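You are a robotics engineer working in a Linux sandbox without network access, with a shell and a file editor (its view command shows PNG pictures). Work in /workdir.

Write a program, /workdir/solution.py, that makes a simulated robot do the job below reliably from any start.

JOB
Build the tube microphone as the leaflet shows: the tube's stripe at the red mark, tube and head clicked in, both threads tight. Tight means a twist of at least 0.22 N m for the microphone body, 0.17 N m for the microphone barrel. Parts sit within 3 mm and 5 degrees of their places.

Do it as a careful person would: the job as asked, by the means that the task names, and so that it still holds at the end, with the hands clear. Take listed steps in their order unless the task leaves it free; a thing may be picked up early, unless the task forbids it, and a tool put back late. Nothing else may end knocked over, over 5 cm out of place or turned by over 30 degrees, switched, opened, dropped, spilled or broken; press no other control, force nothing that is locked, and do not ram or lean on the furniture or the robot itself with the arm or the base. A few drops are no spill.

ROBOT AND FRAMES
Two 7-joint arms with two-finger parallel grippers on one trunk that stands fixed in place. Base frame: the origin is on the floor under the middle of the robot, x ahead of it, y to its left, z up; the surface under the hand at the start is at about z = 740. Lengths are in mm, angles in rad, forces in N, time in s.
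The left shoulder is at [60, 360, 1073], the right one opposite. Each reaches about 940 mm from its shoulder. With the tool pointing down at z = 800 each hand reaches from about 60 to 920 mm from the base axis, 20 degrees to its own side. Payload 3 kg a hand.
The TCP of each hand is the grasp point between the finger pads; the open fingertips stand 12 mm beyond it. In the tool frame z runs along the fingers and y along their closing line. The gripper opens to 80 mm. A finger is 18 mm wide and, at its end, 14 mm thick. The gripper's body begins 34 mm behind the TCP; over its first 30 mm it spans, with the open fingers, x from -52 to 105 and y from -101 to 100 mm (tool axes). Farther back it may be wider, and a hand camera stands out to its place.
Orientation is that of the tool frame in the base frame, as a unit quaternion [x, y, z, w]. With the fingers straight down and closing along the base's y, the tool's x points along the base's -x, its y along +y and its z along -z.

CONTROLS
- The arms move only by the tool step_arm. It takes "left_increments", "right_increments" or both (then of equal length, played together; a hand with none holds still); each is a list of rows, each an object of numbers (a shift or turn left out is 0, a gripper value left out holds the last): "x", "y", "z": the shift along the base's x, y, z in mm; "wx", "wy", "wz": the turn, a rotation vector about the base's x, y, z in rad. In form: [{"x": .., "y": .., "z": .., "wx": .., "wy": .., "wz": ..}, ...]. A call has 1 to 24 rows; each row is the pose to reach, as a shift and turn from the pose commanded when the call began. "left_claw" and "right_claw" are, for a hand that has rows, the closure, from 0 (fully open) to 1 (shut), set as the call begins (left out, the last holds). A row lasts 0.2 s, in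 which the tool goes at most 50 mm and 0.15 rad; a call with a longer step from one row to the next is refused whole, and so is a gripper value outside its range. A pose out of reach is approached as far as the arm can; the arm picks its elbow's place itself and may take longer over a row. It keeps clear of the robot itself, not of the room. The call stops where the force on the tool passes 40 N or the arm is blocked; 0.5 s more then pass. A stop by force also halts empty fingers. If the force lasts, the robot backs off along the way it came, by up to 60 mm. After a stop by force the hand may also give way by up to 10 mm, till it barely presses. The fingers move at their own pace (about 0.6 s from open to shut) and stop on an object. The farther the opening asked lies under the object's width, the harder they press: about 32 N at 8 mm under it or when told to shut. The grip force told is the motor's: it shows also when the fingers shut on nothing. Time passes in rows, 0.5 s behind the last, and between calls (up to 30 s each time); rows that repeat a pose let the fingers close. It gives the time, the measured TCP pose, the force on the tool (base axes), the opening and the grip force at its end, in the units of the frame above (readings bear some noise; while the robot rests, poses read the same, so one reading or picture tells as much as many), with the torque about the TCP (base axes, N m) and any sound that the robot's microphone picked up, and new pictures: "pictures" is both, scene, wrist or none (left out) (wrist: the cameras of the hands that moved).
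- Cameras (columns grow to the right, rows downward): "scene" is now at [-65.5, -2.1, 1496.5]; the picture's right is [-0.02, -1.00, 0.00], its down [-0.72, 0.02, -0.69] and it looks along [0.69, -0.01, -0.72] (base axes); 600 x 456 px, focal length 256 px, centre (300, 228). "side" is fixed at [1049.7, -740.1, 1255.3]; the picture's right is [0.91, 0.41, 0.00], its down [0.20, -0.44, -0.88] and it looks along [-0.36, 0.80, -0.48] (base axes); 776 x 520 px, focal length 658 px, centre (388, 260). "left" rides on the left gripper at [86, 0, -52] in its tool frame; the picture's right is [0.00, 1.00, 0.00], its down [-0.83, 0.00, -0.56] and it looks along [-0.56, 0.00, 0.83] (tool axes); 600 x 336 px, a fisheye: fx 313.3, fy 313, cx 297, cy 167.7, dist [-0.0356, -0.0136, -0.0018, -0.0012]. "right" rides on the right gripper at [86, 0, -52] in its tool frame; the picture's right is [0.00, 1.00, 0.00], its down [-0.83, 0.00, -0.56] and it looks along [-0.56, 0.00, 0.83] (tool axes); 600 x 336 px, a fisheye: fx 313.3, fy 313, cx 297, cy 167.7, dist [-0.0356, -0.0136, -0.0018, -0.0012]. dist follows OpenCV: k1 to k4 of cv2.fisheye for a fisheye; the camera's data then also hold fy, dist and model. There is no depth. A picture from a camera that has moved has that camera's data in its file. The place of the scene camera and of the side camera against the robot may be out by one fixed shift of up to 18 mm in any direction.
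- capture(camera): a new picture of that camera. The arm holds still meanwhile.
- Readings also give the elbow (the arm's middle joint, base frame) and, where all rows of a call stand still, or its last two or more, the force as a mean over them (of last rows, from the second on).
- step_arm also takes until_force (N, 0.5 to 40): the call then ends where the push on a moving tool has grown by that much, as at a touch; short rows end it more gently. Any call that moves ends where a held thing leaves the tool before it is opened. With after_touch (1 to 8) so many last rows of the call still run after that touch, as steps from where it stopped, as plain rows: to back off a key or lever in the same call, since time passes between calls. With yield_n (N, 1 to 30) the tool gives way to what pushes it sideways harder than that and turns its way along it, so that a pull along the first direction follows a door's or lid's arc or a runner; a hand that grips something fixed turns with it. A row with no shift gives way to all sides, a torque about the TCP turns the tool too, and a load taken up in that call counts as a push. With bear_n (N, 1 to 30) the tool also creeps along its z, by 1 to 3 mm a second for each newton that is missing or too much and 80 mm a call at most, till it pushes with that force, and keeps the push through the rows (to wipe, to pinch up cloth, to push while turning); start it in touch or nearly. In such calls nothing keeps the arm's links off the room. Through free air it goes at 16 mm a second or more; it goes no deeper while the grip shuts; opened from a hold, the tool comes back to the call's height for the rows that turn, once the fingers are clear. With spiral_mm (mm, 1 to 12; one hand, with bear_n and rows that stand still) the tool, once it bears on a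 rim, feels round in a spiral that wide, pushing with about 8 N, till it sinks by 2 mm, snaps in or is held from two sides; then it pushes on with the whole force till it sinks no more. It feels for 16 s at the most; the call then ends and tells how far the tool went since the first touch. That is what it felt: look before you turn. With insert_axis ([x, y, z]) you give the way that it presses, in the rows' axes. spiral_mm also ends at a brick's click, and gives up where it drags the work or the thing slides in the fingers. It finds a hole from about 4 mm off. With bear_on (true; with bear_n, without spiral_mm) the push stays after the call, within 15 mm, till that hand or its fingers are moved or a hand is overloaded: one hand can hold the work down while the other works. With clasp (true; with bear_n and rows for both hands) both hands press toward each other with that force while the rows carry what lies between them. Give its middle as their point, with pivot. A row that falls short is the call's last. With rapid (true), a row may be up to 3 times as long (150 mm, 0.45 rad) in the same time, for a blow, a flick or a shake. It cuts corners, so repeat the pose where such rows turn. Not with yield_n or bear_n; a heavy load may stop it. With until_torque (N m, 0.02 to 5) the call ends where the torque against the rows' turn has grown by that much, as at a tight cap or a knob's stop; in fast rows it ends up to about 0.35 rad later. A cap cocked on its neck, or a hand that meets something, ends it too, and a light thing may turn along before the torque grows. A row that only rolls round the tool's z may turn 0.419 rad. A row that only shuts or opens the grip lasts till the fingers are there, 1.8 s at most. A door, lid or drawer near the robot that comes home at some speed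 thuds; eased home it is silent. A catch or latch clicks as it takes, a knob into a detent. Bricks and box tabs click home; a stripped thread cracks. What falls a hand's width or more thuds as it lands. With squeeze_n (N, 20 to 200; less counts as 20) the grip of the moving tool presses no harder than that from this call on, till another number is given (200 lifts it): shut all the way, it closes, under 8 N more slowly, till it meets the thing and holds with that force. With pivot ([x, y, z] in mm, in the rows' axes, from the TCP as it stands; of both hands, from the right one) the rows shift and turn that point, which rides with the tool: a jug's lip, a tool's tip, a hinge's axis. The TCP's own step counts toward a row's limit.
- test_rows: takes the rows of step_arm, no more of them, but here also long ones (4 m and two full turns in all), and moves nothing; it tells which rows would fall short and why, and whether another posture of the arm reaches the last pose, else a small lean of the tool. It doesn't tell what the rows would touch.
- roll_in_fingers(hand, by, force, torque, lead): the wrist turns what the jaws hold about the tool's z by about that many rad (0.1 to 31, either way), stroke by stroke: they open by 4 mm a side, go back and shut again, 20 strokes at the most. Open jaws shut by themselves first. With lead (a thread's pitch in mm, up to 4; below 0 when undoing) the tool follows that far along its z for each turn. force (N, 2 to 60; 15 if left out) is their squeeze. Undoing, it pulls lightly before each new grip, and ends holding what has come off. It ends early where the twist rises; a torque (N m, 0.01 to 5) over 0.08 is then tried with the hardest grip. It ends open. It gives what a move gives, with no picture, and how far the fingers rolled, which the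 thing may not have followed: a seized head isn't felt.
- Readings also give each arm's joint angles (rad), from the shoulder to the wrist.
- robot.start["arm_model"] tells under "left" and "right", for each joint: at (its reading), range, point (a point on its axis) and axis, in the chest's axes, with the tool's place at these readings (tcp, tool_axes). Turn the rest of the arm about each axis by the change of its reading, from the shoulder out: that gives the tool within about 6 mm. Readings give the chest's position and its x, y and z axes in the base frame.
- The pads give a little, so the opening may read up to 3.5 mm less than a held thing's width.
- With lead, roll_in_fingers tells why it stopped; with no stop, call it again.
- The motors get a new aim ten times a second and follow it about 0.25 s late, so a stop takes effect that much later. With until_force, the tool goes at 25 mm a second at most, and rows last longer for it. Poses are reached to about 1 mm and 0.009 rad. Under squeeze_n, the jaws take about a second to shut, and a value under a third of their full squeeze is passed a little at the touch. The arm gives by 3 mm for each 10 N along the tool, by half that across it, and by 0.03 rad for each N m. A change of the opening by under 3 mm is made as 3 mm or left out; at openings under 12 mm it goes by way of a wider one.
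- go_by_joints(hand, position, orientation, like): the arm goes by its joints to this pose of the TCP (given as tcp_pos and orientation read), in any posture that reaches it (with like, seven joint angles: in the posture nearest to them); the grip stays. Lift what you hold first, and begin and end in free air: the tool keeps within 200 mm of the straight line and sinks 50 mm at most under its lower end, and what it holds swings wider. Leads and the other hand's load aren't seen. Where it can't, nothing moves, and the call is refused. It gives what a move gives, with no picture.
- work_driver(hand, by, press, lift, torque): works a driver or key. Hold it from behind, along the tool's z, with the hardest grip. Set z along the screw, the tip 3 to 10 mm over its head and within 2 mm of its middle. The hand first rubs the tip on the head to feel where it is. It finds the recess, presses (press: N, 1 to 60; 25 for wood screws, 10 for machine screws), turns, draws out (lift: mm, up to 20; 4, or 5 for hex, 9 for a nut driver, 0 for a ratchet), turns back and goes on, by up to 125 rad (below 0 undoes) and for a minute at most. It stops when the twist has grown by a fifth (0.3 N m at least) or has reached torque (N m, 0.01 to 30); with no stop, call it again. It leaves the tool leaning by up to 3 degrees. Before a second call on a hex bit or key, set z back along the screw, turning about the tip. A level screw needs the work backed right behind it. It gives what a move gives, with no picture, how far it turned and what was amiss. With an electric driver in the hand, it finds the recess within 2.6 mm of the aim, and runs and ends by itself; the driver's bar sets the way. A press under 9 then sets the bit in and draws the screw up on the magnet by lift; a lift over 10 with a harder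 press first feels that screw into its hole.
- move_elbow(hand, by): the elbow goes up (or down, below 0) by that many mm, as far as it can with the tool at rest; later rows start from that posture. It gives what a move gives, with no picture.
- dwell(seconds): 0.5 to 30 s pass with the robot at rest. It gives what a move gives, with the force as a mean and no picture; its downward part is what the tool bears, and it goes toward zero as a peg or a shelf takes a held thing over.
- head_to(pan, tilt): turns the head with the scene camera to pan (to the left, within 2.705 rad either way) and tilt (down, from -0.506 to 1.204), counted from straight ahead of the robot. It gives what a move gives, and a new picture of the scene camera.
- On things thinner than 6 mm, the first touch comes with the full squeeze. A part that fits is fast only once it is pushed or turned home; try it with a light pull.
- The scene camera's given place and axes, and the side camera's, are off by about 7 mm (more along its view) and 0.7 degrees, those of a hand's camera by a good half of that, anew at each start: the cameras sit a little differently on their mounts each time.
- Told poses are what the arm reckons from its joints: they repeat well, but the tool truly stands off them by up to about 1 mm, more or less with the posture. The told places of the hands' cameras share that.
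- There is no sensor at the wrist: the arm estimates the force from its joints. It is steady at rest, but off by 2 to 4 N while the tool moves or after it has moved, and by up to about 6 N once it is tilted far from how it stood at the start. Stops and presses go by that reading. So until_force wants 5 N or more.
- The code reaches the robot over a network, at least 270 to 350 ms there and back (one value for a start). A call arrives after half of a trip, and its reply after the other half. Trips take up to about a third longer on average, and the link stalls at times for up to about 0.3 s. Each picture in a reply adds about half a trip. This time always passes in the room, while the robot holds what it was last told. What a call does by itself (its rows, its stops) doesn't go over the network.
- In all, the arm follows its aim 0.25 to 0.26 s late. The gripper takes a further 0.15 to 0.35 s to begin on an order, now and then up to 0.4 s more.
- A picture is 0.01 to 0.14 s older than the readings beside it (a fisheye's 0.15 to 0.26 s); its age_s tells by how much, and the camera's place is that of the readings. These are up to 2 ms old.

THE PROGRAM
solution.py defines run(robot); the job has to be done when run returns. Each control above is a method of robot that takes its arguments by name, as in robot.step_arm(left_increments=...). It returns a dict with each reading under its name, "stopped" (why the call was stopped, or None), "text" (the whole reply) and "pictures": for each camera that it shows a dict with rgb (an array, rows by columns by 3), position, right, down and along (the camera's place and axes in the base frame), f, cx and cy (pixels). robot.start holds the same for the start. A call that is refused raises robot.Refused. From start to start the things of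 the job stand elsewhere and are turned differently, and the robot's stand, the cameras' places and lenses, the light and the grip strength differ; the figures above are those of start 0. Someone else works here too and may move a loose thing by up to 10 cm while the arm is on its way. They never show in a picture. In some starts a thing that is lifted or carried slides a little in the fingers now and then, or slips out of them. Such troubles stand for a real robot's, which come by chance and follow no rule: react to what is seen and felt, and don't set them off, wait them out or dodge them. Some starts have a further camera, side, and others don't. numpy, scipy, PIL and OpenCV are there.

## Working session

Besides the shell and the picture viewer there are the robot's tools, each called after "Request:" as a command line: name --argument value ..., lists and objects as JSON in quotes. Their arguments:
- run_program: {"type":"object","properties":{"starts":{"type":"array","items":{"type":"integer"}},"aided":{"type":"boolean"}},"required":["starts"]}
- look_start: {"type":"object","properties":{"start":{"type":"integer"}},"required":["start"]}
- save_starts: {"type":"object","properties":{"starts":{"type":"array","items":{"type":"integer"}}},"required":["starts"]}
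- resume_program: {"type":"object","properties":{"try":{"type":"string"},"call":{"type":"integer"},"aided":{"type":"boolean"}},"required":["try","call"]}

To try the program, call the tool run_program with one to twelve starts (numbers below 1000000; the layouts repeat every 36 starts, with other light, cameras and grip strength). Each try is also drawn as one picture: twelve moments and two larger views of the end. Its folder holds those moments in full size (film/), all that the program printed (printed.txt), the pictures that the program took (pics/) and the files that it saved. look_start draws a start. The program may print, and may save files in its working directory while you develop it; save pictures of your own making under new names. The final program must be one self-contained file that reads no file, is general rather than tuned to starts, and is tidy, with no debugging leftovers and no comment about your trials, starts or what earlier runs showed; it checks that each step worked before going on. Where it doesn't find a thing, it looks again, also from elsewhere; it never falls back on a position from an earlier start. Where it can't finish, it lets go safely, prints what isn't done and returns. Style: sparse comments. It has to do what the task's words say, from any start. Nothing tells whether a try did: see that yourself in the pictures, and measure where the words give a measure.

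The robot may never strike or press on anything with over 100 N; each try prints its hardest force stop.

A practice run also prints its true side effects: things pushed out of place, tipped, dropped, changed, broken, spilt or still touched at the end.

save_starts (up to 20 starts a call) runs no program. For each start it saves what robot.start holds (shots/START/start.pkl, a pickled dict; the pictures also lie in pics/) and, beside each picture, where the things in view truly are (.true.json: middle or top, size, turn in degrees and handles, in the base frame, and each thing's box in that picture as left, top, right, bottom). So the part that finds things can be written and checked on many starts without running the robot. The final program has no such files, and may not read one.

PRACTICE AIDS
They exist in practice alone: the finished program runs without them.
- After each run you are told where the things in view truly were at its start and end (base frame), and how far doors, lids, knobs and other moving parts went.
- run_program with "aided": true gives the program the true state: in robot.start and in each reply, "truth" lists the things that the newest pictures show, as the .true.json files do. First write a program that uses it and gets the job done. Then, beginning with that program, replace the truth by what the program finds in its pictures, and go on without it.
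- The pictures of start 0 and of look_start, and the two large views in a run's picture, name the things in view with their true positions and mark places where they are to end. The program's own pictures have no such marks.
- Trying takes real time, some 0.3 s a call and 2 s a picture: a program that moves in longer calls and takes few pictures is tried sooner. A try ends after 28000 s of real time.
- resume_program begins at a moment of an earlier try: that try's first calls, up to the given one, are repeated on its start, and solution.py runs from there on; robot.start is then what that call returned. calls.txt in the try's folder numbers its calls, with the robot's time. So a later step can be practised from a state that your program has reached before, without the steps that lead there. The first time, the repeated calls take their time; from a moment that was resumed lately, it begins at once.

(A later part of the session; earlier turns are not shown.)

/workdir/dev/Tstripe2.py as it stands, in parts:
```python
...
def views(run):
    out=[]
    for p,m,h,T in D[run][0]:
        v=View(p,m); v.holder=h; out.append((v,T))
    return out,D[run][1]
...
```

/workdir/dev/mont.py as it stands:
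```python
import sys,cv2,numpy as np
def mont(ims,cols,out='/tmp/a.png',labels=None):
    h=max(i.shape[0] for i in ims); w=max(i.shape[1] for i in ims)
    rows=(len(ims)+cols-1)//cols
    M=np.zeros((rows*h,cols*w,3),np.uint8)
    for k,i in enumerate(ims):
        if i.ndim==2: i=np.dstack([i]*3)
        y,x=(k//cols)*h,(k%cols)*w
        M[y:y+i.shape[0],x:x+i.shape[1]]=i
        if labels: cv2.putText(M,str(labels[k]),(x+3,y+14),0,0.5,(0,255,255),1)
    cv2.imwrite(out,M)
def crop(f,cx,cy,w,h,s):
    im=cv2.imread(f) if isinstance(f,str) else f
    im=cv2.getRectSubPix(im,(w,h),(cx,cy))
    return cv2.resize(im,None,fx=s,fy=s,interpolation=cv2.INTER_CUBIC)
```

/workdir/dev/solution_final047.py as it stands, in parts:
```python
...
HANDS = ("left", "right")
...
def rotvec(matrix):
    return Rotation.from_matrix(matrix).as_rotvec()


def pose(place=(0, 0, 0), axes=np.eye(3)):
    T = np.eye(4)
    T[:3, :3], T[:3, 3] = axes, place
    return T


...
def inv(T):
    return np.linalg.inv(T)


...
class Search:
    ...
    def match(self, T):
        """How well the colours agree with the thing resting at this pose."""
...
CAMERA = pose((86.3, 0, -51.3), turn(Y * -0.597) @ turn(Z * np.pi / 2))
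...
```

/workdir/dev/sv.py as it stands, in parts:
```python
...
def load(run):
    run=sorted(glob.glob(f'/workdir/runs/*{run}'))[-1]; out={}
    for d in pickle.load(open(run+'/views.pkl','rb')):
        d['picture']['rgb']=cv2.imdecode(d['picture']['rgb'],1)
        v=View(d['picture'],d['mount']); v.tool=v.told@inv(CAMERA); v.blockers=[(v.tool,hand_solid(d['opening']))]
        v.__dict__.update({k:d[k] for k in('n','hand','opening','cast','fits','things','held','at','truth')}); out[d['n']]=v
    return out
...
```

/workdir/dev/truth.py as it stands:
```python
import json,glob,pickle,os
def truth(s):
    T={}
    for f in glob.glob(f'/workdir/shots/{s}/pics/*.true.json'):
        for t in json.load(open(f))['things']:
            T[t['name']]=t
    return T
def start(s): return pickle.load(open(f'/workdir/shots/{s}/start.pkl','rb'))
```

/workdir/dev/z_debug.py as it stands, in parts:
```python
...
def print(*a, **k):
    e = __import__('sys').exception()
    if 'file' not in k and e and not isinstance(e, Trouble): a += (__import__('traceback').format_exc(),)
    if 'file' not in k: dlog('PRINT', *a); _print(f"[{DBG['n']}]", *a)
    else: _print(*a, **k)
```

```bash
cd /workdir/dev; grep -n "CAMERA" [a-y]_*.py | head; cat > Tbias.py <<'E'
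exec(open('/workdir/dev/dv.py').read())
import re
for run in sorted(glob.glob('/workdir/runs/055_start*')+glob.glob('/workdir/runs/046_start*')):
    try: V=pickle.load(open(run+'/views.pkl','rb'))
    except Exception as e: continue
    log={}
    for l in open(run+'/log.txt'):
        m=re.match(r'\[(\d+)\] t\d+ capture (\w+) .*?-> \[([^]]*)\]',l)
        if m: log[int(m[1])]=np.array(m[3].split(),float)
    out=[]
    for hand in HANDS:
        B=[];W=[]
        for d in V:
            if d['hand']!=hand or d['n'] not in log: continue
            p=d['picture']; u,_,vt=np.linalg.svd(np.c_[p['right'],p['down'],p['along']])
            tool=pose(p['position'],u@vt)@inv(CAMERA)
            b=tool[:3,3]-log[d['n']]; W.append(b); B.append(b@tool[:3,:3])
        B=np.array(B);W=np.array(W)
        out.append(f"{hand} tool {B.mean(0).round(1)} sd {B.std(0).round(1)} base {W.mean(0).round(1)} sd {W.std(0).round(1)}")
    print(run[-12:],*out)
E
python3 Tbias.py
```

```text
e_find.py:154:    ahead, along = (views[0].pixels(put(inv(CAMERA), p)) for p in (points, points + 0.1 * tangents))
e_find.py:156:    uv = views[0].pixels(put(inv(CAMERA), points) - shifts)
f_arm.py:5:CAMERA = pose((86.3, 0, -51.3), turn(Y * -0.597) @ turn(Z * np.pi / 2))
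g_rig.py:47:        self.at[hand] = view.tool = view.told @ inv(CAMERA)
h_scout.py:25:    return pose(eye, np.c_[x, np.cross(z, x), z]) @ inv(CAMERA)
046_start288 left tool [ 0.1 -0.6  0. ] sd [0.8 0.6 0.4] base [-1.   0.5 -0.2] sd [0.2 0.3 0.3] right tool [ 0.2  0.2 -0.1] sd [0.4 0.3 0.4] base [-0.4 -0.4 -0.1] sd [0.2 0.3 0.3]
046_start289 left tool [-0.  -0.6 -0.1] sd [0.5 0.5 0.4] base [-0.8 -0.3  0. ] sd [0.3 0.3 0.4] right tool [ 0.2 -0.1 -0.2] sd [0.4 0.3 0.3] base [-0.2 -0.4 -0. ] sd [0.2 0.3 0.3]
046_start290 left tool [ 0.8 -0.1 -0.3] sd [0.7 0.8 0.5] base [-0.7  1.1 -0.2] sd [0.2 0.3 0.4] right tool [ 0.2  0.  -0. ] sd [0.4 0.3 0.3] base [-0.3  0.  -0.1] sd [0.2 0.4 0.2]
046_start291 left tool [ 0.1 -0.2 -0. ] sd [0.9 0.5 0.4] base [-1.   0.  -0.1] sd [0.3 0.3 0.2] right tool [ 0.2 -0.  -0.1] sd [0.5 0.3 0.4] base [-0.3 -0.3 -0.1] sd [0.3 0.3 0.3]
046_start292 left tool [ 0.6 -0.3 -0.3] sd [0.6 0.6 0.4] base [-0.3  1.1  0.1] sd [0.2 0.3 0.2] right tool [ 0.1  0.2 -0.2] sd [0.3 0.3 0.3] base [-0.4  0.1  0.1] sd [0.3 0.3 0.3]
046_start293 left tool [-0.3 -0.1  0. ] sd [0.5 0.7 0.3] base [-0.6 -0.5 -0.1] sd [0.3 0.4 0.3] right tool [-0.1 -0.   0.5] sd [0.5 0.4 0.3] base [ 0.  -0.3 -0.6] sd [0.3 0.3 0.3]
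046_start294 left tool [ 0.1 -0.3 -0.3] sd [0.8 0.7 0.5] base [-0.3  1.1 -0. ] sd [0.3 0.3 0.4] right tool [ 0.1 -0.  -0.1] sd [0.4 0.3 0.2] base [-0.3 -0.  -0.1] sd [0.3 0.4 0.3]
046_start295 left tool [ 0.4  0.1 -0.3] sd [0.8 0.6 0.5] base [0.6 0.9 0. ] sd [0.3 0.3 0.3] right tool [0.1 0.2 0. ] sd [0.3 0.3 0.3] base [-0.1  0.2 -0.1] sd [0.2 0.4 0.3]
046_start296 left tool [ 0.  -0.  -0.3] sd [0.7 0.5 0.4] base [-0.7  0.4  0.1] sd [0.3 0.4 0.3] right tool [ 0.3  0.2 -0.1] sd [0.4 0.3 0.3] base [-0.4 -0.3 -0.1] sd [0.2 0.3 0.3]
046_start297 left tool [-0.1  0.8 -0.2] sd [0.6 0.5 0.3] base [1.  0.2 0. ] sd [0.2 0.4 0.3] right tool [ 0.1 -0.1 -0. ] sd [0.4 0.3 0.3] base [ 0.3 -0.1 -0.1] sd [0.3 0.3 0.3]
046_start298 left tool [ 0.3 -0.5 -0.2] sd [0.6 0.8 0.4] base [-1.1  0.4  0. ] sd [0.3 0.3 0.4] right tool [ 0.   0.1 -0.1] sd [0.5 0.4 0.3] base [-0.4 -0.3 -0.1] sd [0.2 0.3 0.3]
046_start299 left tool [-0.2 -0.4  0.1] sd [0.6 0.6 0.3] base [-0.9 -0.1 -0.2] sd [0.2 0.3 0.2] right tool [ 0.2  0.1 -0.1] sd [0.4 0.4 0.3] base [-0.2 -0.3 -0.1] sd [0.4 0.3 0.3]
055_start312 left tool [ 0.6  0.1 -0.2] sd [0.5 0.6 0.4] base [0.4 0.8 0.1] sd [0.3 0.3 0.3] right tool [-0.   0.1 -0.1] sd [0.4 0.3 0.3] base [-0.1  0.2  0.1] sd [0.2 0.4 0.3]
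055_start313 left tool [ 0.1 -0.  -0.2] sd [0.7 0.8 0.5] base [-0.8  0.6 -0. ] sd [0.3 0.4 0.3] right tool [0.1 0.3 0.1] sd [0.4 0.4 0.4] base [-0.4 -0.2 -0.2] sd [0.2 0.3 0.5]
055_start314 left tool [ 0.1  0.8 -0.1] sd [0.8 0.6 0.4] base [ 1.2  0.2 -0.1] sd [0.3 0.3 0.4] right tool [-0. -0.  0.] sd [0.4 0.3 0.3] base [ 0.2 -0.  -0.1] sd [0.2 0.3 0.3]
055_start315 left tool [ 0.2 -0.3 -0.2] sd [0.7 0.5 0.3] base [-0.6  0.7 -0. ] sd [0.3 0.3 0.3] right tool [ 0.   0.2 -0.1] sd [0.4 0.4 0.3] base [-0.3 -0.2 -0. ] sd [0.3 0.3 0.3]
055_start316 left tool [ 0.3  0.1 -0. ] sd [0.9 0.8 0.4] base [ 0.7  0.9 -0.1] sd [0.3 0.3 0.4] right tool [-0.  -0.3 -0.1] sd [0.3 0.3 0.3] base [0.2 0.2 0. ] sd [0.2 0.3 0.3]
055_start317 left tool [-0.   0.2 -0.4] sd [0.6 0.4 0.4] base [0.6 0.3 0.2] sd [0.3 0.3 0.4] right tool [-0.  -0.  -0.3] sd [0.3 0.3 0.4] base [ 0.2 -0.1  0.2] sd [0.3 0.3 0.4]
055_start318 left tool [-0.1  0.3 -0.2] sd [0.8 0.5 0.4] base [0.7 0.4 0.1] sd [0.2 0.4 0.4] right tool [ 0.1 -0.3  0.1] sd [0.3 0.3 0.4] base [ 0.3  0.1 -0.1] sd [0.2 0.3 0.4]
055_start319 left tool [ 0.5 -0.  -0.5] sd [0.6 0.5 0.5] base [0.2 0.9 0.1] sd [0.2 0.4 0.4] right tool [ 0.  -0.3 -0.3] sd [0.4 0.4 0.3] base [-0.1  0.2  0.2] sd [0.3 0.6 0.3]
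055_start320 left tool [ 0.5  0.2 -0.1] sd [0.6 1.  0.5] base [ 0.5  1.1 -0.2] sd [0.3 0.3 0.3] right tool [ 0.3 -0.   0. ] sd [0.4 0.4 0.2] base [-0.   0.2 -0.2] sd [0.3 0.5 0.3]
055_start321 left tool [ 0.4  0.4 -0.2] sd [0.6 0.7 0.5] base [ 0.6  0.9 -0.1] sd [0.2 0.4 0.3] right tool [ 0.  -0.1 -0. ] sd [0.2 0.4 0.3] base [ 0.   0.2 -0. ] sd [0.2 0.4 0.3]
055_start322 left tool [-0.3  0.1 -0.1] sd [0.6 0.5 0.4] base [0.6 0.4 0. ] sd [0.3 0.3 0.2] right tool [-0.2 -0.1 -0.1] sd [0.3 0.3 0.3] base [0.1 0.2 0. ] sd [0.4 0.3 0.3]
055_start339 left tool [-0.1 -0.  -0.2] sd [0.5 0.5 0.3] base [ 0.4 -0.5  0.2] sd [0.3 0.3 0.2] right tool [-3.2  0.   4.5] sd [0.4 0.3 0.3] base [ 0.   0.7 -5.1] sd [1.5 1.2 0.5]
```

Request:
save_starts --starts '[339,313,1000,1001,1002,1003,1004,1005,1006,1007,1008,1009,1010,1011,1012,1013,1014,1015,1016,1017]'

```text
shots/339: start.pkl, pics/000_scene.true.json, pics/000_right.true.json, pics/000_left.true.json, pics/000_side.true.json
shots/313: start.pkl, pics/000_scene.true.json, pics/000_right.true.json, pics/000_left.true.json, pics/000_side.true.json
shots/1000: start.pkl, pics/000_scene.true.json, pics/000_right.true.json, pics/000_left.true.json, pics/000_side.true.json
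shots/1001: start.pkl, pics/000_scene.true.json, pics/000_right.true.json, pics/000_left.true.json, pics/000_side.true.json
shots/1002: start.pkl, pics/000_scene.true.json, pics/000_right.true.json, pics/000_left.true.json, pics/000_side.true.json
shots/1003: start.pkl, pics/000_scene.true.json, pics/000_right.true.json, pics/000_left.true.json, pics/000_side.true.json
shots/1004: start.pkl, pics/000_scene.true.json, pics/000_right.true.json, pics/000_left.true.json, pics/000_side.true.json
shots/1005: start.pkl, pics/000_scene.true.json, pics/000_right.true.json, pics/000_left.true.json, pics/000_side.true.json
shots/1006: start.pkl, pics/000_scene.true.json, pics/000_right.true.json, pics/000_left.true.json, pics/000_side.true.json
shots/1007: start.pkl, pics/000_scene.true.json, pics/000_right.true.json, pics/000_left.true.json, pics/000_side.true.json
shots/1008: start.pkl, pics/000_scene.true.json, pics/000_right.true.json, pics/000_left.true.json, pics/000_side.true.json
shots/1009: start.pkl, pics/000_scene.true.json, pics/000_right.true.json, pics/000_left.true.json, pics/000_side.true.json
shots/1010: start.pkl, pics/000_scene.true.json, pics/000_right.true.json, pics/000_left.true.json, pics/000_side.true.json
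shots/1011: start.pkl, pics/000_scene.true.json, pics/000_right.true.json, pics/000_left.true.json, pics/000_side.true.json
shots/1012: start.pkl, pics/000_scene.true.json, pics/000_right.true.json, pics/000_left.true.json, pics/000_side.true.json
shots/1013: start.pkl, pics/000_scene.true.json, pics/000_right.true.json, pics/000_left.true.json, pics/000_side.true.json
shots/1014: start.pkl, pics/000_scene.true.json, pics/000_right.true.json, pics/000_left.true.json, pics/000_side.true.json
shots/1015: start.pkl, pics/000_scene.true.json, pics/000_right.true.json, pics/000_left.true.json, pics/000_side.true.json
shots/1016: start.pkl, pics/000_scene.true.json, pics/000_right.true.json, pics/000_left.true.json, pics/000_side.true.json
shots/1017: start.pkl, pics/000_scene.true.json, pics/000_right.true.json, pics/000_left.true.json, pics/000_side.true.json
```

```bash
cd /workdir/dev; cat > Tbias2.py <<'E'
exec(open('/workdir/dev/dv.py').read())
rows=[]
for f in sorted(glob.glob('/workdir/shots/*/start.pkl'),key=lambda f:int(f.split('/')[-2])):
    s=pickle.load(open(f,'rb')); out=[]
    for hand in HANDS:
        p=s['pictures'][hand]; u,_,vt=np.linalg.svd(np.c_[p['right'],p['down'],p['along']])
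        told=pose(p['position'],u@vt)
        tool=pose(s[hand+'_tcp_pos'],Rotation.from_quat(s[hand+'_orientation']).as_matrix())
        D=inv(tool@CAMERA)@told
        out.append(f"{hand} {D[:3,3].round(2)} {np.degrees(rotvec(D[:3,:3])).round(2)}")
        rows.append(D[:3,3])
    print(f.split('/')[-2],*out)
print(np.median(rows,0),np.std(rows,0))
E
python3 Tbias2.py
```

```text
0 left [ 0.3  -0.69 -0.59] [ 0.03 -0.06 -0.12] right [-0.1  -0.17 -0.11] [-0.01 -0.01 -0.17]
1 left [-0.17 -0.55 -0.62] [0.04 0.04 0.02] right [-0.2  -0.11 -0.2 ] [ 0.02 -0.03  0.06]
2 left [-1.3  -0.33 -0.59] [-0.05  0.03 -0.  ] right [-0.6  -0.3  -0.09] [ 0.    0.06 -0.06]
3 left [0.3  0.41 0.28] [ 0.01 -0.03  0.01] right [0.2  0.33 0.22] [ 0.01 -0.02  0.07]
4 left [-0.43  0.34  0.56] [-0.05  0.04  0.02] right [0.03 0.35 0.03] [ 0.06  0.04 -0.03]
5 left [0.57 0.14 2.47] [-0.01  0.06  0.09] right [ 0.3   0.03 -0.22] [ 0.05  0.13 -0.01]
6 left [-0.1  -0.68 -0.95] [-0.02  0.01  0.  ] right [-0.3  -0.14  0.03] [-0.02  0.02  0.02]
7 left [-0.17 -0.77 -0.64] [-0.02 -0.08 -0.04] right [ 0.   -0.5  -0.34] [ 0.01 -0.06  0.01]
8 left [-1.   -0.59 -0.37] [-0.01  0.02 -0.03] right [ 0.   -0.42  0.08] [-0.06  0.04 -0.08]
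9 left [ 0.7  -0.85 -0.7 ] [ 0.02 -0.02  0.03] right [-0.2  -0.14 -0.33] [ 0.03 -0.01  0.03]
10 left [-0.24 -0.41 -0.64] [-0.06  0.01  0.12] right [-0.6  -0.03 -0.14] [-0.13  0.05  0.1 ]
11 left [-0.2   0.83  0.56] [-0.1  -0.01  0.03] right [0.17 0.23 0.19] [-0.04 -0.01  0.03]
12 left [-0.13 -0.91 -0.62] [-0.09 -0.13  0.02] right [-0.4  -0.27 -0.31] [-0.09 -0.04 -0.  ]
13 left [-1.    0.58  0.03] [ 0.06 -0.02 -0.09] right [-0.13  0.5   0.34] [ 0.13 -0.04 -0.07]
14 left [-0.53  0.4   0.12] [-0.03 -0.13  0.04] right [-0.03  0.47  0.2 ] [ 0.02 -0.04  0.02]
15 left [0.4  0.5  0.34] [ 0.08 -0.01 -0.02] right [ 0.13 -0.09  0.3 ] [ 0.02  0.01 -0.08]
16 left [ 0.9  -0.47 -0.2 ] [ 0.12  0.05 -0.03] right [ 0.1  -0.25 -0.17] [ 0.09  0.06 -0.06]
17 left [1.2  0.3  0.09] [-0.05  0.03  0.03] right [ 0.3  -0.26 -0.33] [-0.08  0.03 -0.02]
18 left [-1.1   0.14 -0.39] [-0.06  0.01 -0.02] right [-0.43  0.09 -0.3 ] [-0.03 -0.04  0.03]
19 left [-0.5   0.47  0.2 ] [-0.02 -0.05  0.06] right [-0.3   0.18  0.45] [-0.11 -0.08  0.02]
20 left [-0.47 -0.83 -0.56] [-0.    0.07  0.01] right [-0.33 -0.19 -0.25] [-0.06  0.07  0.04]
21 left [-1.1  -0.19 -0.25] [ 0.04 -0.06  0.12] right [-0.27  0.1   0.03] [-0.01 -0.09  0.05]
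22 left [0.4  0.97 0.18] [ 0.    0.   -0.05] right [ 0.47 -0.36 -0.  ] [-0.03 -0.04  0.03]
23 left [-0.6  -0.12  0.89] [-0.05 -0.06  0.05] right [-0.57  0.13 -0.36] [ 0.03  0.02 -0.01]
24 left [0.73 0.59 0.2 ] [-0.03 -0.04  0.  ] right [ 0.3  -0.5   0.02] [-0.06  0.    0.03]
25 left [-0.8   0.47  0.56] [-0.04  0.01  0.06] right [0.07 0.36 0.36] [-0.01 -0.01  0.12]
26 left [-0.5   0.8   0.42] [ 0.14 -0.08  0.05] right [-0.17  0.23  0.37] [ 0.06 -0.05 -0.02]
27 left [-1.1   0.33  0.23] [-0.06  0.1   0.  ] right [-0.43 -0.25  0.19] [-0.04  0.04  0.03]
28 left [ 0.3  -0.93 -0.42] [-0.14  0.08  0.01] right [-0.27 -0.27 -0.31] [-0.09  0.11 -0.07]
29 left [ 0.07  0.89 -0.24] [0.02 0.02 0.02] right [ 0.27  0.39 -0.22] [ 0.01 -0.04  0.05]
30 left [ 0.83 -0.41 -0.64] [ 0.07  0.06 -0.02] right [ 0.   -0.19 -0.25] [0.03 0.02 0.03]
31 left [0.7  0.41 0.28] [ 0.05  0.04 -0.01] right [ 0.4   0.14 -0.03] [ 0.03  0.04 -0.03]
32 left [-0.6   0.58  0.03] [ 0.05 -0.02  0.05] right [ 0.    0.14 -0.03] [ 0.04 -0.    0.09]
33 left [-0.3   0.43  0.08] [ 0.   -0.02  0.04] right [0.5  0.22 0.03] [-0.01 -0.02  0.02]
34 left [ 0.4  -0.27 -0.31] [-0.02  0.01  0.05] right [ 0.27 -0.43 -0.08] [-0.06 -0.1   0.07]
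35 left [-0.23  0.61  0.34] [-0.07  0.03 -0.01] right [-0.   -0.08 -0.06] [-0.09  0.02  0.02]
313 left [ 0.5  -1.01 -0.84] [-0.15  0.02 -0.1 ] right [-0.1  -0.16 -0.47] [-0.09 -0.02 -0.11]
339 left [-0.2   0.19  0.25] [-0.05 -0.05 -0.01] right [0.2  0.2  5.58] [ 0.01 -0.02 -0.02]
1000 left [-0.4  -0.33 -0.59] [-0.05 -0.02  0.1 ] right [-0.23 -0.15 -0.14] [-0.07 -0.02  0.13]
1001 left [ 0.8   0.03 -0.22] [-0.06  0.02 -0.03] right [ 0.2   0.02 -0.2 ] [-0.01  0.03 -0.04]
1002 left [-1.27 -0.3  -0.08] [ 0.04  0.04 -0.03] right [-0.4   0.17  0.11] [ 0.04 -0.02 -0.04]
1003 left [-0.7  -0.17 -0.11] [-0.03  0.03 -0.02] right [-0.35  0.28 -0.05] [ 0.02  0.1  -0.09]
1004 left [-0.1   0.8   0.42] [-0.02  0.01  0.01] right [0.27 0.18 0.09] [-0.08  0.02  0.11]
1005 left [1.1  0.52 0.48] [-0.01  0.03  0.  ] right [ 0.28  0.05 -0.08] [-0.07  0.12 -0.07]
1006 left [-0.8   0.17 -0.25] [-0.05  0.06 -0.02] right [-0.03  0.22  0.03] [-0.1  -0.03  0.05]
1007 left [0.4  0.9  0.09] [-0.04 -0.01  0.09] right [ 0.1   0.56 -0.11] [-0.08  0.04  0.1 ]
1008 left [-0.8  -0.61 -0.17] [ 0.08  0.01 -0.02] right [-0.5  -0.33 -0.22] [ 0.07  0.01 -0.05]
1009 left [-0.5  0.   0. ] [ 0.02 -0.03  0.1 ] right [ 0.1   0.36 -0.36] [ 0.05 -0.01  0.07]
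1010 left [-0.23 -0.83 -0.2 ] [0.03 0.05 0.02] right [ 0.1  -0.27 -0.31] [0.05 0.01 0.02]
1011 left [0.   1.08 0.37] [-0.05  0.01 -0.05] right [0.2  0.3  0.09] [-0.06  0.02 -0.02]
1012 left [-0.2   0.64  0.31] [ 0.05 -0.12  0.07] right [0.1  0.36 0.  ] [ 0.01 -0.08  0.06]
1013 left [ 0.47 -0.43 -0.44] [-0.   -0.02  0.02] right [-0.03 -0.33 -0.22] [ 0.03 -0.02  0.07]
1014 left [-0.3   0.56  0.42] [0.   0.05 0.  ] right [-0.2   0.22  0.03] [-0.01  0.07 -0.01]
1015 left [-0.3  -0.31 -0.42] [-0.03  0.05 -0.07] right [-0.2   0.28 -0.41] [-0.04  0.03 -0.11]
1016 left [0.4  0.36 0.  ] [-0.04 -0.01 -0.  ] right [0.27 0.   0.  ] [-0.02 -0.06  0.02]
1017 left [ 0.4  -0.45 -0.58] [ 0.02  0.05 -0.05] right [-0.1  -0.13 -0.69] [ 0.01  0.01 -0.04]
[-0.1   0.04 -0.07] [0.49 0.45 0.67]
```

```bash
cd /workdir/dev; grep -n "56 N" /workdir/runs/055_start322/log.txt | cut -c1-60; n=$(grep "56 N" /workdir/runs/055_start322/log.txt | head -1 | sed -E 's/\[([0-9]+)\].*/\1/'); awk -F'[][]' -v a=$((n-4)) -v b=$((n+6)) '$2>=a && $2<=b' /workdir/runs/055_start322/log.txt | cut -c1-420; echo; echo washer/shield pushes; for d in /workdir/runs/055_start* /workdir/runs/046_start*; do echo -n "${d: -3} "; grep -A3 "height  *washer\|height washer" $d/log.txt | grep -E "height|until_force': 10" | sed -E 's/.*height +washer/h/; s/.*until_force.: 10\} -> \[[^ ]* +[^ ]* +([^]]*)\] F \[([^]]*)\].*w [0-9.]+ [0-9.]+ (.{0,70}).*/ push z=\1 F=\2 \3/' | uniq | tr '\n' ' ' | cut -c1-260; echo; done
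```

```text
99:[48] t114 step_arm right [ 0.  0. -8.  0.  0.  0.] {'unti
[44] t108 step_arm right [-0.6   0.08 -6.6  -0.    0.   -0.  ] {} -> [ 663.8 -109.1  802.1] F [-0.6  0.1  1.4] M [ 0.03 -0.02 -0.09] w 41.3 37.4 
[45] t108 capture right  {} -> [ 663.8 -109.1  802.1] F [-0.6  0.1  1.4] M [ 0.03 -0.02 -0.09] w 41.3 37.4 
[45]    fit washer check_load 0.65 at [ 663.35 -108.99  789.76] moved [ 0.37 -0.01 -0.23] [-0.  0.  0.]
[45]    check_load right washer at [ 0.34  0.13 12.23] z [-0. -0. -1.] TRUE washer [663.0, -109.0, 796.0] yaw 38.0 tilt 0 z [789.0, 803.0]
[45]    fit group <lambda> 0.63 at [ 692.48 -118.66  740.57] moved [ 0.13 -0.04  0.57] [-0.   -0.   -0.05]
[45]    sight_work [ 692.48 -118.66  740.57] hd -18 tilt 0 TRUE foot [692.0, -119.0, 762.0] yaw -18.0 tilt 0 z [740.0, 785.0]
[46] t110 step_arm right [ 0.37 -0.47 -0.18 -0.    0.   -0.01] {} -> [ 664.1 -109.6  801.7] F [-1.5 -0.2  0.2] M [ 0.07 -0.05 -0.07] w 41.3 36.4 
[47] t113 step_arm right [  0.   0. -32.   0.   0.   0.] {'until_force': 7} -> [ 663.7 -109.5  771.8] F [ 0.2 -0.8 -0.4] M [ 0.08  0.09 -0.09] w 40.9 37.2  stopped in row 11 (right hand): the force on the tool changed by as much as was asked; 
[47]    height right washer -0.1
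[47]    height right washer -0.1
[47]    height right washer -0.1
[47]    height right washer -0.1
[48] t114 step_arm right [ 0.  0. -8.  0.  0.  0.] {'until_force': 10} -> [ 663.3 -109.1  773.4] F [-0.6 -0.5 -0.2] M [ 0.19 -0.1   0.  ] w 40.9 37.0   stopped in row 1 (right hand): the force on the tool passed its limit at 56 N (the readings are from after the stop); 
[49] t115 step_arm right [0. 0. 0. 0. 0. 0.] {'right_claw': 0.28} -> [ 664.  -110.1  771.8] F [-0.6 -1.3  1.6] M [ 0.14 -0.02 -0.03] w 57.0 0.0   stopped in row 1 (right hand): the force on the tool passed its limit at 40 N (the readings are from after the stop); 
[50] t116 step_arm right [ 0.03  0.38 60.    0.    0.    0.  ] {} -> [ 663.5 -109.6  831.5] F [-0.4  0.1 -0.2] M [-0.06 -0.01 -0.02] w 42.7 7.2  
[51] t116 capture right  {} -> [ 663.5 -109.6  831.5] F [-0.4  0.1 -0.2] M [-0.06 -0.01 -0.02] w 42.7 7.2 
[51]    fit group <lambda> 0.63 at [ 691.95 -118.27  740.23] moved [-0.62  0.21  0.23] [-0.    0.    0.13]
[51]    sight_work [ 691.95 -118.27  740.23] hd -18 tilt 0 TRUE foot [691.0, -119.0, 762.0] yaw -18.0 tilt 0 z [740.0, 785.0]
[51]    fit washer <genexpr> 0.19 at [ 663.2  -109.28  759.18] moved [ 0.04 -0.13 -0.05] [0. 0. 0.]
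[51]    fit washer <genexpr> 0.18 at [ 662.86 -109.37  763.86] moved [-0.3  -0.23  0.63] [ 0.03 -0.01  0.  ]
[51]    stands_at washer inf TRUE washer [663.0, -109.0, 826.0] yaw 37.0 tilt 0 z [819.0, 833.0]
[51] PRINT Trouble with the washer: the washer doesn't sit in its place.
[52] t119 step_arm right [ 0.12  0.35 50.    0.    0.    0.  ] {} -> [ 663.6 -108.5  881.6] F [-0.2 -0.5 -1.1] M [ 0.09 -0.06  0.07] w 42.7 7.1  
[53] t121 go_by_joints right  {} -> [ 662.7 -109.1  842.2] F [0.2 0.2 0. ] M [-0.09  0.14  0.02] w 42.7 7.1 
[54] t121 capture right  {} -> [ 662.7 -109.1  842.2] F [0.2 0.2 0. ] M [-0.09  0.14  0.02] w 42.7 7.1 
[54]    fit group <lambda> 0.80 at [ 691.39 -117.97  740.05] moved [-0.63  0.12  0.05] [ 0.   -0.   -0.11]
[54]    sight_work [ 691.39 -117.97  740.05] hd -18 tilt 0 TRUE foot [691.0, -119.0, 762.0] yaw -18.0 tilt 0 z [740.0, 785.0]
[54]    fit washer <genexpr> 0.15 at [ 662.82 -108.93  758.79] moved [ 0.21 -0.15 -0.26] [ 0.03  0.02 -0.  ]
[54]    fit washer <genexpr> 0.19 at [ 662.79 -108.82  762.69] moved [ 0.18 -0.04 -0.36] [ 0.03  0.03 -0.  ]
[54]    stands_at washer inf TRUE washer [662.0, -109.0, 837.0] yaw 10.0 tilt 0 z [829.0, 844.0]

washer/shield pushes
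312 
313 
314 
315 
316 
317 
318 
319 
320 
321 
322 
339 
288 
289 
290 
291 
292 
293 
294 
295 
296 
297 
298 
299 
```

```bash
cd /workdir/dev; cat d_parts.py | head -70; cat > Twash.py <<'E'
import glob,re,sys
name=sys.argv[1]
for d in sorted(glob.glob('/workdir/runs/055_start*')+glob.glob('/workdir/runs/046_start*')+glob.glob('/workdir/runs/04[2-5]_start*')):
    try: L=open(d+'/log.txt').read().split('\n')
    except: continue
    out=[];on=False;last=None
    for l in L:
        if f'check_load' in l and f' {name} at' in l and 'fit' not in l: last=re.search(r'at \[([^]]*)\]',l)[1].split()[2]
        m=re.search(rf'height \w+ {name} (\S+)',l)
        if m:
            if not on: out.append(f'grip {last}')
            if not out or out[-1]!='h'+m[1]: out.append('h'+m[1])
            on=True
        elif on and 'step_arm' in l:
            z=re.search(r'-> \[([^]]*)\]',l)[1].split()[2]
            lim=re.search(r'limit at (\d+)',l)
            out.append(('open' if 'claw' in l else 'push')+f' {z}'+(f' LIM{lim[1]}' if lim else ''))
            if 'claw' in l: on=False
    print(d[-12:],*out)
E
python3 Twash.py washer
```

```text
# ---------------------------------------------------------------- the parts
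# Each has z along its axis as built.

STUD, SLOT = shift(-30.2, 0, 19), shift(52.5, 0, 38)
BOARD = shift(y=-96) @ spin(X, -np.pi / 6)
MARK_TOP = 48.5
PIN_HOLES = [(8.75 * np.cos(a), 8.75 * np.sin(a), 48, 1.5) for a in (np.arange(8) + 0.5) * np.pi / 4]
SHAPES = {
    "foot": Group(painted("black", Box((-85.3, 85.3), (-55, 55), (0, 16.3))),
                  painted("black", Plain(np.eye(4), Box((-80, 80), (-50, 50), (0, 19)))),
                  painted("steel", Placed(STUD, Cone(0, 25, 5, rims=(1,)))),
                  painted("steel", Placed(SLOT, Box((-9, 9), (-13, 13), (-19, 0)))),
                  Placed(SLOT, Drawing([rectangle((-3, 3), (-7.2, 7.2), 0)]))),
    "washer": Group(painted("black", Cone(0, 14, 21.5)), Drawing(circles=[(0, 0, 14, 5.5)])),
    "body": Group(painted("white", Plain(np.eye(4), Cone(0, 6, 25))), Cone(0, 26.6, 26.3),
                  painted("brass", Cone(26.6, 32.3, 22.4, rims=(0,))), painted("white", Cone(32.3, 48, 19.8)),
                  Drawing([rectangle((11.4, 20), (-1.4, 1.4), MARK_TOP)], [*PIN_HOLES, (0, 0, 0, 5)])),
    "tube": Group(Cone(-14, 0, 3.6, rims=(0,)), painted("brown", Cone(0, 16, 16.4)),
                  Cone(16, 44, 13.4, rims=(), clear=True), painted("steel", Plain(np.eye(4), Cone(16, 46, 10))),
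                  Plain(np.eye(4), Ball(44, 14)), Dome(46, 10.9)),
    "ring": Group(painted("red", Cone(0, 12, 19.5, bore=13.5))),
    "barrel": Group(Cone(0, 4, 26.2, bore=22.5, rims=(0,)), painted("white", Cone(4, 82, 26.2)),
                    Cone(82, 86, 26.2, rims=(1,)), painted("white", Cone(86, 94.5, 26.2, 23.5, rims=())),
                    Cone(94.5, 99, 23.5, 13, rims=()), Cone(99, 104, 12.1), Drawing(circles=[(0, 0, 104, 6.3)])),
    "head": Group(painted("steel", Ball(0, 24.6)), Cone(-5.2, 5.2, 25), painted("steel", Cone(-36.4, -21, 11.6)),
                  painted("brass", Cone(-46.4, -36.4, 5.9, rims=(0,)))),
    "shield": Group(painted("black", Placed(shift(z=180) @ spin(Y, np.pi / 2),
                                            Group(Cone(-4.9, 4.9, 40, bore=35), Cone(-1, 1, 35, rims=())))),
                    painted("black", Box((-6.3, 6.3), (-6.3, 6.3), (85, 123))), Cone(19.5, 140, 3.6, rims=()),
                    Box((-9, 9), (-11.2, 11.2), (18, 19.5)), Plain(np.eye(4), Box((-2, 2), (-6, 6), (0, 18)))),
    "rack": Group(painted("wood", Box((-85, 85), (-25, 25), (0, 20))), Box((-106, 106), (-11, 11), (0, 2)),
                  Drawing(circles=[(0, 0, 20, 6)])),
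    "leaflet": Group(painted("white", Placed(BOARD, Box((-210, 210), (0, 4), (0, 304)))),
                     Plain(shift(y=97) @ spin(X, 0.155), Box((-210, 210), (-8, 0), (0, 266)))),
}
FITTINGS, STEM = Group(*SHAPES["foot"].solids[2:]), Group(*SHAPES["shield"].solids[1:])
EXTENT = {"foot": 105, "washer": 26, "body": 56, "tube": 62, "ring": 24, "barrel": 110, "head": 52, "shield": 225,
          "rack": 108, "leaflet": 340}
ROUND = ("washer", "body", "tube", "ring", "barrel", "head")
MIDDLE = {"tube": 8, "barrel": 44, "body": 24, "shield": 180}
# Rise, roll and tilt where a part lies unevenly.
WOBBLE = {"head": (0.7, 1e-4, 0.25), "body": (1, 1e-4, 0.05), "shield": (3, 0.1, 0.04)}
SLACK = {"leaflet": 10, "shield": 12}


def lying(height, degrees):
    return shift(z=height) @ spin(Y, np.radians(degrees))


UPRIGHT = np.eye(4)
ENDS = np.array([UPRIGHT, spin(Z, np.pi)])
# The ways a thing can rest on the table, the usual one first.
RESTS = {"leaflet": [UPRIGHT], "rack": [UPRIGHT], "foot": [UPRIGHT], "tube": [lying(18, 96)],
         "washer": [UPRIGHT, lying(21.5, 90)], "ring": [UPRIGHT, lying(19.5, 90)], "barrel": [lying(26, 90), UPRIGHT],
         "body": [UPRIGHT, lying(26, 90), lying(33.2, 110), lying(48, 180)],
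         "head": [lying(25, tilt) for tilt in (90, 66, 125, 160)], "shield": [lying(6, 91) @ shift(z=-180)]}


def bulk(name):
    """Small balls that line a part."""
    span = np.arange(-220, 221, 10)
    points = np.stack(np.meshgrid(span, span, span + 5), -1).reshape(-1, 3)
    points = points[abs(SHAPES[name].distance(points) + 3) < 5]
    return np.c_[points, np.full(len(points), 5)]


BULK = {name: bulk(name) for name in (*ROUND, "foot", "shield")}
042_start259
043_start232 grip 14.02 h0.3 push 773.6 open 773.4
043_start240 grip 12.26 h-0.6 push 771.3 open 771.4
043_start248 grip 13.41 h-0.4 push 772.2 open 772.2
043_start268 grip 15.66 h-1.0 push 774.1 open 774.
043_start276 grip 13.62 h-0.3 push 772.6 open 772.6
043_start277 grip 12.08 h0.3 push 771.7 open 771.8
043_start279 grip 12.87 h-0.0 push 772. open 772.
043_start280 grip 14.68 h2.4 push 774.2 open 774.2
043_start283 grip 13.07 h0.4 push 772.8 open 772.9
043_start284 grip 12.09 h25.8 push 771.8 h1.1 push 771.8 open 771.8
043_start285 grip 12.61 h26.5 push 771.7 h0.4 push 771.7 open 771.7
043_start286 grip 11.97 h0.4 push 771.3 open 771.3
044_start285
045_start232
046_start288 grip 13.34 h24.2 push 772.3 h-0.1 push 772.3 open 772.3
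046_start289 grip 12.2 h0.9 push 772. open 772.1
046_start290 grip 12.67 h0.2 push 771.9 open 771.9
046_start291 grip 12.05 h24.6 push 771.9 h0.1 push 771.9 open 771.9
046_start292 grip 13.27 h23.3 push 771.8 LIM40 h-1.1 push 771.6 LIM40 open 771.8
046_start293 grip 13.11 h-0.3 push 772.7 open 772.7
046_start294 grip 13.91 h-0.0 push 772.7 open 772.7
046_start295 grip 13.3 h0.0 push 772.7 open 772.7
046_start296 grip 12.49 h26.8 push 771.7 h0.3 push 771.6 open 771.6
046_start297 grip 13.18 h-0.0 push 771.8 open 771.9
046_start298 grip 17.02 h23.6 push 789.6 h13.8 push 821. push 812.7 push 805.7 push 807. push 800.6 h24.4 push 774.7 h-1.5 push 774.5 open 774.5
046_start299 grip 11.9 h8.8 push 771. h-0.5 push 770.9 open 771.
055_start312 grip 12.94 h-0.1 push 772.5 open 772.5
055_start313 grip 12.62 h0.2 push 772.4 open 772.3
055_start314 grip 12.37 h0.3 push 772.1 open 772.4
055_start315 grip 12.24 h0.3 push 772. open 772.
055_start316 grip 14.17 h12.3 push 774.5 h1.8 push 773.6 open 773.7
055_start317 grip 11.94 h24.5 push 796.1 h24.4 push 796.1 h24.4 push 771.5 h-0.2 push 771.5 open 771.5
055_start318 grip 12.23 h-0.0 push 771.6 open 771.4
055_start319 grip 11.59 h0.6 push 771.4 open 771.6
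055_start320 grip 12.62 h0.2 push 771.9 open 772.
055_start321 grip 11.68 h0.8 push 771.6 LIM40 open 771.5
055_start322 grip 12.23 h-0.1 push 773.4 LIM56 open 771.8 LIM40
055_start339 grip 17.31 h21.7 push 802.3 h21.7 push 802.2 h21.6 push 775.7 h-4.9 push 775.7 open 775.7
```

```bash
cd /workdir/dev; mkdir -p old6 && cp [a-z]_*.py old6/; python3 Twash.py shield | tail -24; cat mock.py | head -120; cat all.sh
```

```text
046_start288 grip 212.82 h0.6 push 972.9 open 972.9
046_start289 grip 214.12 h-0.8 push 973.1 open 973.2
046_start290 grip 211.88 h1.3 push 973. open 973.
046_start291 grip 211.52 h1.7 push 973.3 open 973.3
046_start292 grip 210.05 h3.0 push 972.5 open 972.5
046_start293 grip 211.73 h1.5 push 973.4 open 973.4
046_start294 grip 208.8 h2.5 push 971. open 971.
046_start295 grip 211.34 h2.1 push 973.2 open 973.1
046_start296 grip 211.4 h0.6 push 972.8 open 972.8
046_start297 grip 211.32 h1.0 push 972.6 open 972.6
046_start298 grip 211.54 h1.0 push 972.5 open 972.5
046_start299 grip 212.21 h0.9 push 973.3 open 973.1
055_start312 grip 212.92 h1.2 push 973.8 open 973.5
055_start313 grip 210.24 h2.0 push 972.4 open 972.5
055_start314 grip 211.4 h2.3 push 973.6 open 973.6
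055_start315 grip 211.47 h1.5 push 973.7 open 973.7
055_start316 grip 211.74 h1.2 push 973.2 open 972.5
055_start317 grip 210.58 h2.5 push 973. open 973.
055_start318 grip 210.84 h1.9 push 972.3 open 972.3
055_start319 grip 213.03 h0.3 push 973.3 open 973.4
055_start320 grip 212.49 h0.6 push 973. open 973.1
055_start321 grip 210.76 h0.7 push 972.4 open 972.
055_start322
055_start339
"""mock.py starts... : runs the whole flow kinematically with perfect sight"""
exec(open('/workdir/dev/off.py').read().split("if __name__")[0]); exec(open('/workdir/dev/top.py').read())
import traceback
class Mock(Builder):
    def call(self,control,**k):
        self.ncalls+=1; g=self.reading; stopped=None
        hand=k.get('hand') or ('left' if 'left_increments' in k else 'right'); arm=self.arms[hand]; q=self.joints(hand)
        if control=='go_by_joints': q=np.array(k['like'])
        elif control=='step_arm':
            T=arm.tool(q)
            for r in k[hand+'_increments']:
                G=pose(T[:3,3]+[r['x'],r['y'],r['z']],turn([r['wx'],r['wy'],r['wz']])@T[:3,:3])
                Q,ok=arm.solve(G,q,20)
                if not ok[0] or arm.ease(Q)[0]<-0.01 : self.notes.append(f'short {sys._getframe(2).f_code.co_name}/{sys._getframe(3).f_code.co_name}'); break
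                q=Q[0]
            if hand+'_claw' in k:
                want=80*(1-k[hand+'_claw']); fr=sys._getframe(3)
                g[hand+'_grip_width']=fr.f_locals['width']-1.5 if fr.f_code.co_name=='close_in' else want; g[hand+'_finger_force']=30*(fr.f_code.co_name=='close_in')
            if 'until_force' in k and k['until_force']>20: self.snapped=True
        elif control=='roll_in_fingers': stopped='twist'
        T=arm.tool(q); g[hand+'_joint angles']=q; g[hand+'_tcp_pos']=T[:3,3]; g[hand+'_orientation']=Rotation.from_matrix(T[:3,:3]).as_quat()
        return dict(stopped=stopped,text='')
    def look(self,hand):
        class V: tool=self.at[hand]
        return V
    def sight(self,hand,name):
        T=self.things[name]
        if name=='foot': self.things[name]=shift(*T[:2,3],TABLE)@spin(Z,bearing(T[:,0]))
        return True
    def check_load(self,hand): return self.look(hand)
    def sight_work(self,*a,**k):
        if k.get('doubt') and NOISE:
            stud=k['pivot'][0,3]<0; P=shift(*k['pivot'][:2,3])
            self.things['foot']=self.things['foot']@P@shift(*RNG.normal(0,(2.5,1.5)))@spin(Z,RNG.normal(0,.1 if stud else .015))@inv(P)
    def watch(self,h): return self.at[h]
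    def survey(self):
        for hand in HANDS:
            self.call('go_by_joints',hand=hand,like=self.joints(hand)); self.at[hand]=self.told(hand)
            self.glide(hand, moved(self.at[hand], max(1110 - self.at[hand][2, 3], 0) * Z))
        self.overview(STATIONS[0]); self.study_tube()
    def overview(self,st):
        self.casts=dict.fromkeys(HANDS,0); return super().overview(st)
    def spot(self,*a): return True
    def find(self,names): pass
    def tighten(self,hand,w): return True
    def inspect(self,hand):
        if gap(*self.at.values())>200: self.face(hand)
        name,grip=self.held[hand]; now=self.joints(hand)[6]
        near,far=sorted(self.roll_range(hand),key=lambda e:abs(e-now))
        if abs(far-near)<5: self.notes.append(f'roll {name} {abs(far-near):.1f}')
        for roll in np.linspace(near,far,9) if name=='tube' else [np.clip(far,now-np.pi/2,now+np.pi/2)]: self.swing(hand,np.r_[self.joints(hand)[:6],roll])
        if name=='tube': self.held[hand]=name,grip@spin(Z,RNG.uniform(0,6.3))
    def find_mark(self,v): pass
    def push_clear(self,n): T=self.things[n]; super().push_clear(n); self.notes.append(f'nudge {n} {(self.things[n]-T)[:2,3].round()}')
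    def hand_over(self,h): self.notes+=['pass shield']*(self.held[h][0]=='shield'); super().hand_over(h)
    def stands_at(self,name,view):
        if sys._getframe(1).f_code.co_name=='on_seat': return np.inf
        self.things[name]=self.seat(name); return 0
    def put_down(self,hand,users=None):
        n=self.held[hand][0]; self.notes.append('fetch '+n); super().put_down(hand,users)
    def drag_foot(self,drag,n): r=super().drag_foot(drag,n); self.notes.append('Bt- Bt+ Bs- Bs+ St- St+ Ss-'.split()[[d is drag for d in DRAGS].index(True)]+f'{n}'+'?'*(not r)); return r
    def foot_course(self):
        t=time.time(); d=self.detours(self.things['foot']); r=super().foot_course(); self.notes.append(f'd{d:.1f}({time.time()-t:.0f}s)'); return r
    def persist(self,name,action,n):
        if os.environ.get('FOOT') and name!='foot': return True
        k={'body':2,'shield':0,'barrel':1}.get(name)
        if os.environ.get('DROP') and k is not None:
            was=self.things.pop(name)[:2,3]
            while True:
                T=shift(*(was+RNG.normal(0,70,2)),TABLE)@spin(Z,RNG.uniform(0,6.3))@RESTS[name][k]
                if self.room(put(T,BULK[name][:,:3])).min()>10: break
            self.things[name]=T; self.notes.append(f'[{name} {T[:2,3].round()} {np.degrees(bearing(T[:,2])):.0f}]')
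        self.caution=1
        try: action(); self.notes+=['daring '+name]*(self.caution<1 and name!='foot')
        except Trouble as e:
            self.notes.append(f'!!{name}: {e}'); cv2.imwrite(f'/tmp/top{self.s:02d}{name}.png',top(self,(),0.4,f'{self.s} {name}'))
            pickle.dump({k:v for k,v in self.__dict__.items() if k not in('robot','arms')},open(f'/tmp/fail{self.s}{name}.pkl','wb'))
            self.held={}
            if name!='foot': self.things[name]=self.seat(name); self.built.append(name)
        return True
def mock(s):
    w=world(s); j=Mock(w.robot); j.things=w.things; j.ncalls=0; j.notes=[]; j.s=s
    for n,p in MISSING.get(s,{}).items(): j.things[n]=p
    if NOISE:
        for n in j.things: j.things[n]=moved(j.things[n],(*RNG.normal(0,1.5,2),0))
    if os.environ.get('MOVE'):
        for n in RNG.choice(['foot',*[n for n in LOOSE if n in j.things]],int(os.environ['MOVE']),replace=False):
            for _ in range(500):
                a=RNG.uniform(0,6.3); d=RNG.uniform(50,100); T=moved(j.things[n],(d*np.cos(a),d*np.sin(a),0)); P=put(T,BULK[n][:,:3])
                if j.room(P,n).min()>15 and P[:,0].max()<960 and P[:,0].min()>380: j.things[n]=T; j.notes.append(f'[{n} {T[:2,3].round()}]'); break
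    return j
def held_in(view,name,grip): return view@grip,1
NOISE=int(os.environ.get('SEED',0))>0
MISSING={}
RNG=np.random.default_rng([int(os.environ.get('SEED',0)),int(sys.argv[1]) if len(sys.argv)>1 else 0])
if __name__=='__main__':
  for s in map(int,sys.argv[1:]):
    t0=time.time(); j=mock(s); j.notes+=['no '+n for n in SEATS if n not in j.things]
    try: j.build(); j.withdraw()
    except Exception: j.notes.append(traceback.format_exc(-3))
    print(f'{s:2d}',round(time.time()-t0),j.ncalls,' | '.join(j.notes),flush=True)
#!/bin/bash
# all.sh script [starts...]
f=$1; shift; L=("$@"); [ ${#L[@]} = 0 ] && L=($(seq 0 35))
printf '%s\n' "${L[@]}" | OMP_NUM_THREADS=1 OPENBLAS_NUM_THREADS=1 xargs -P2 -n2 python3 $f | sort -n -s
```

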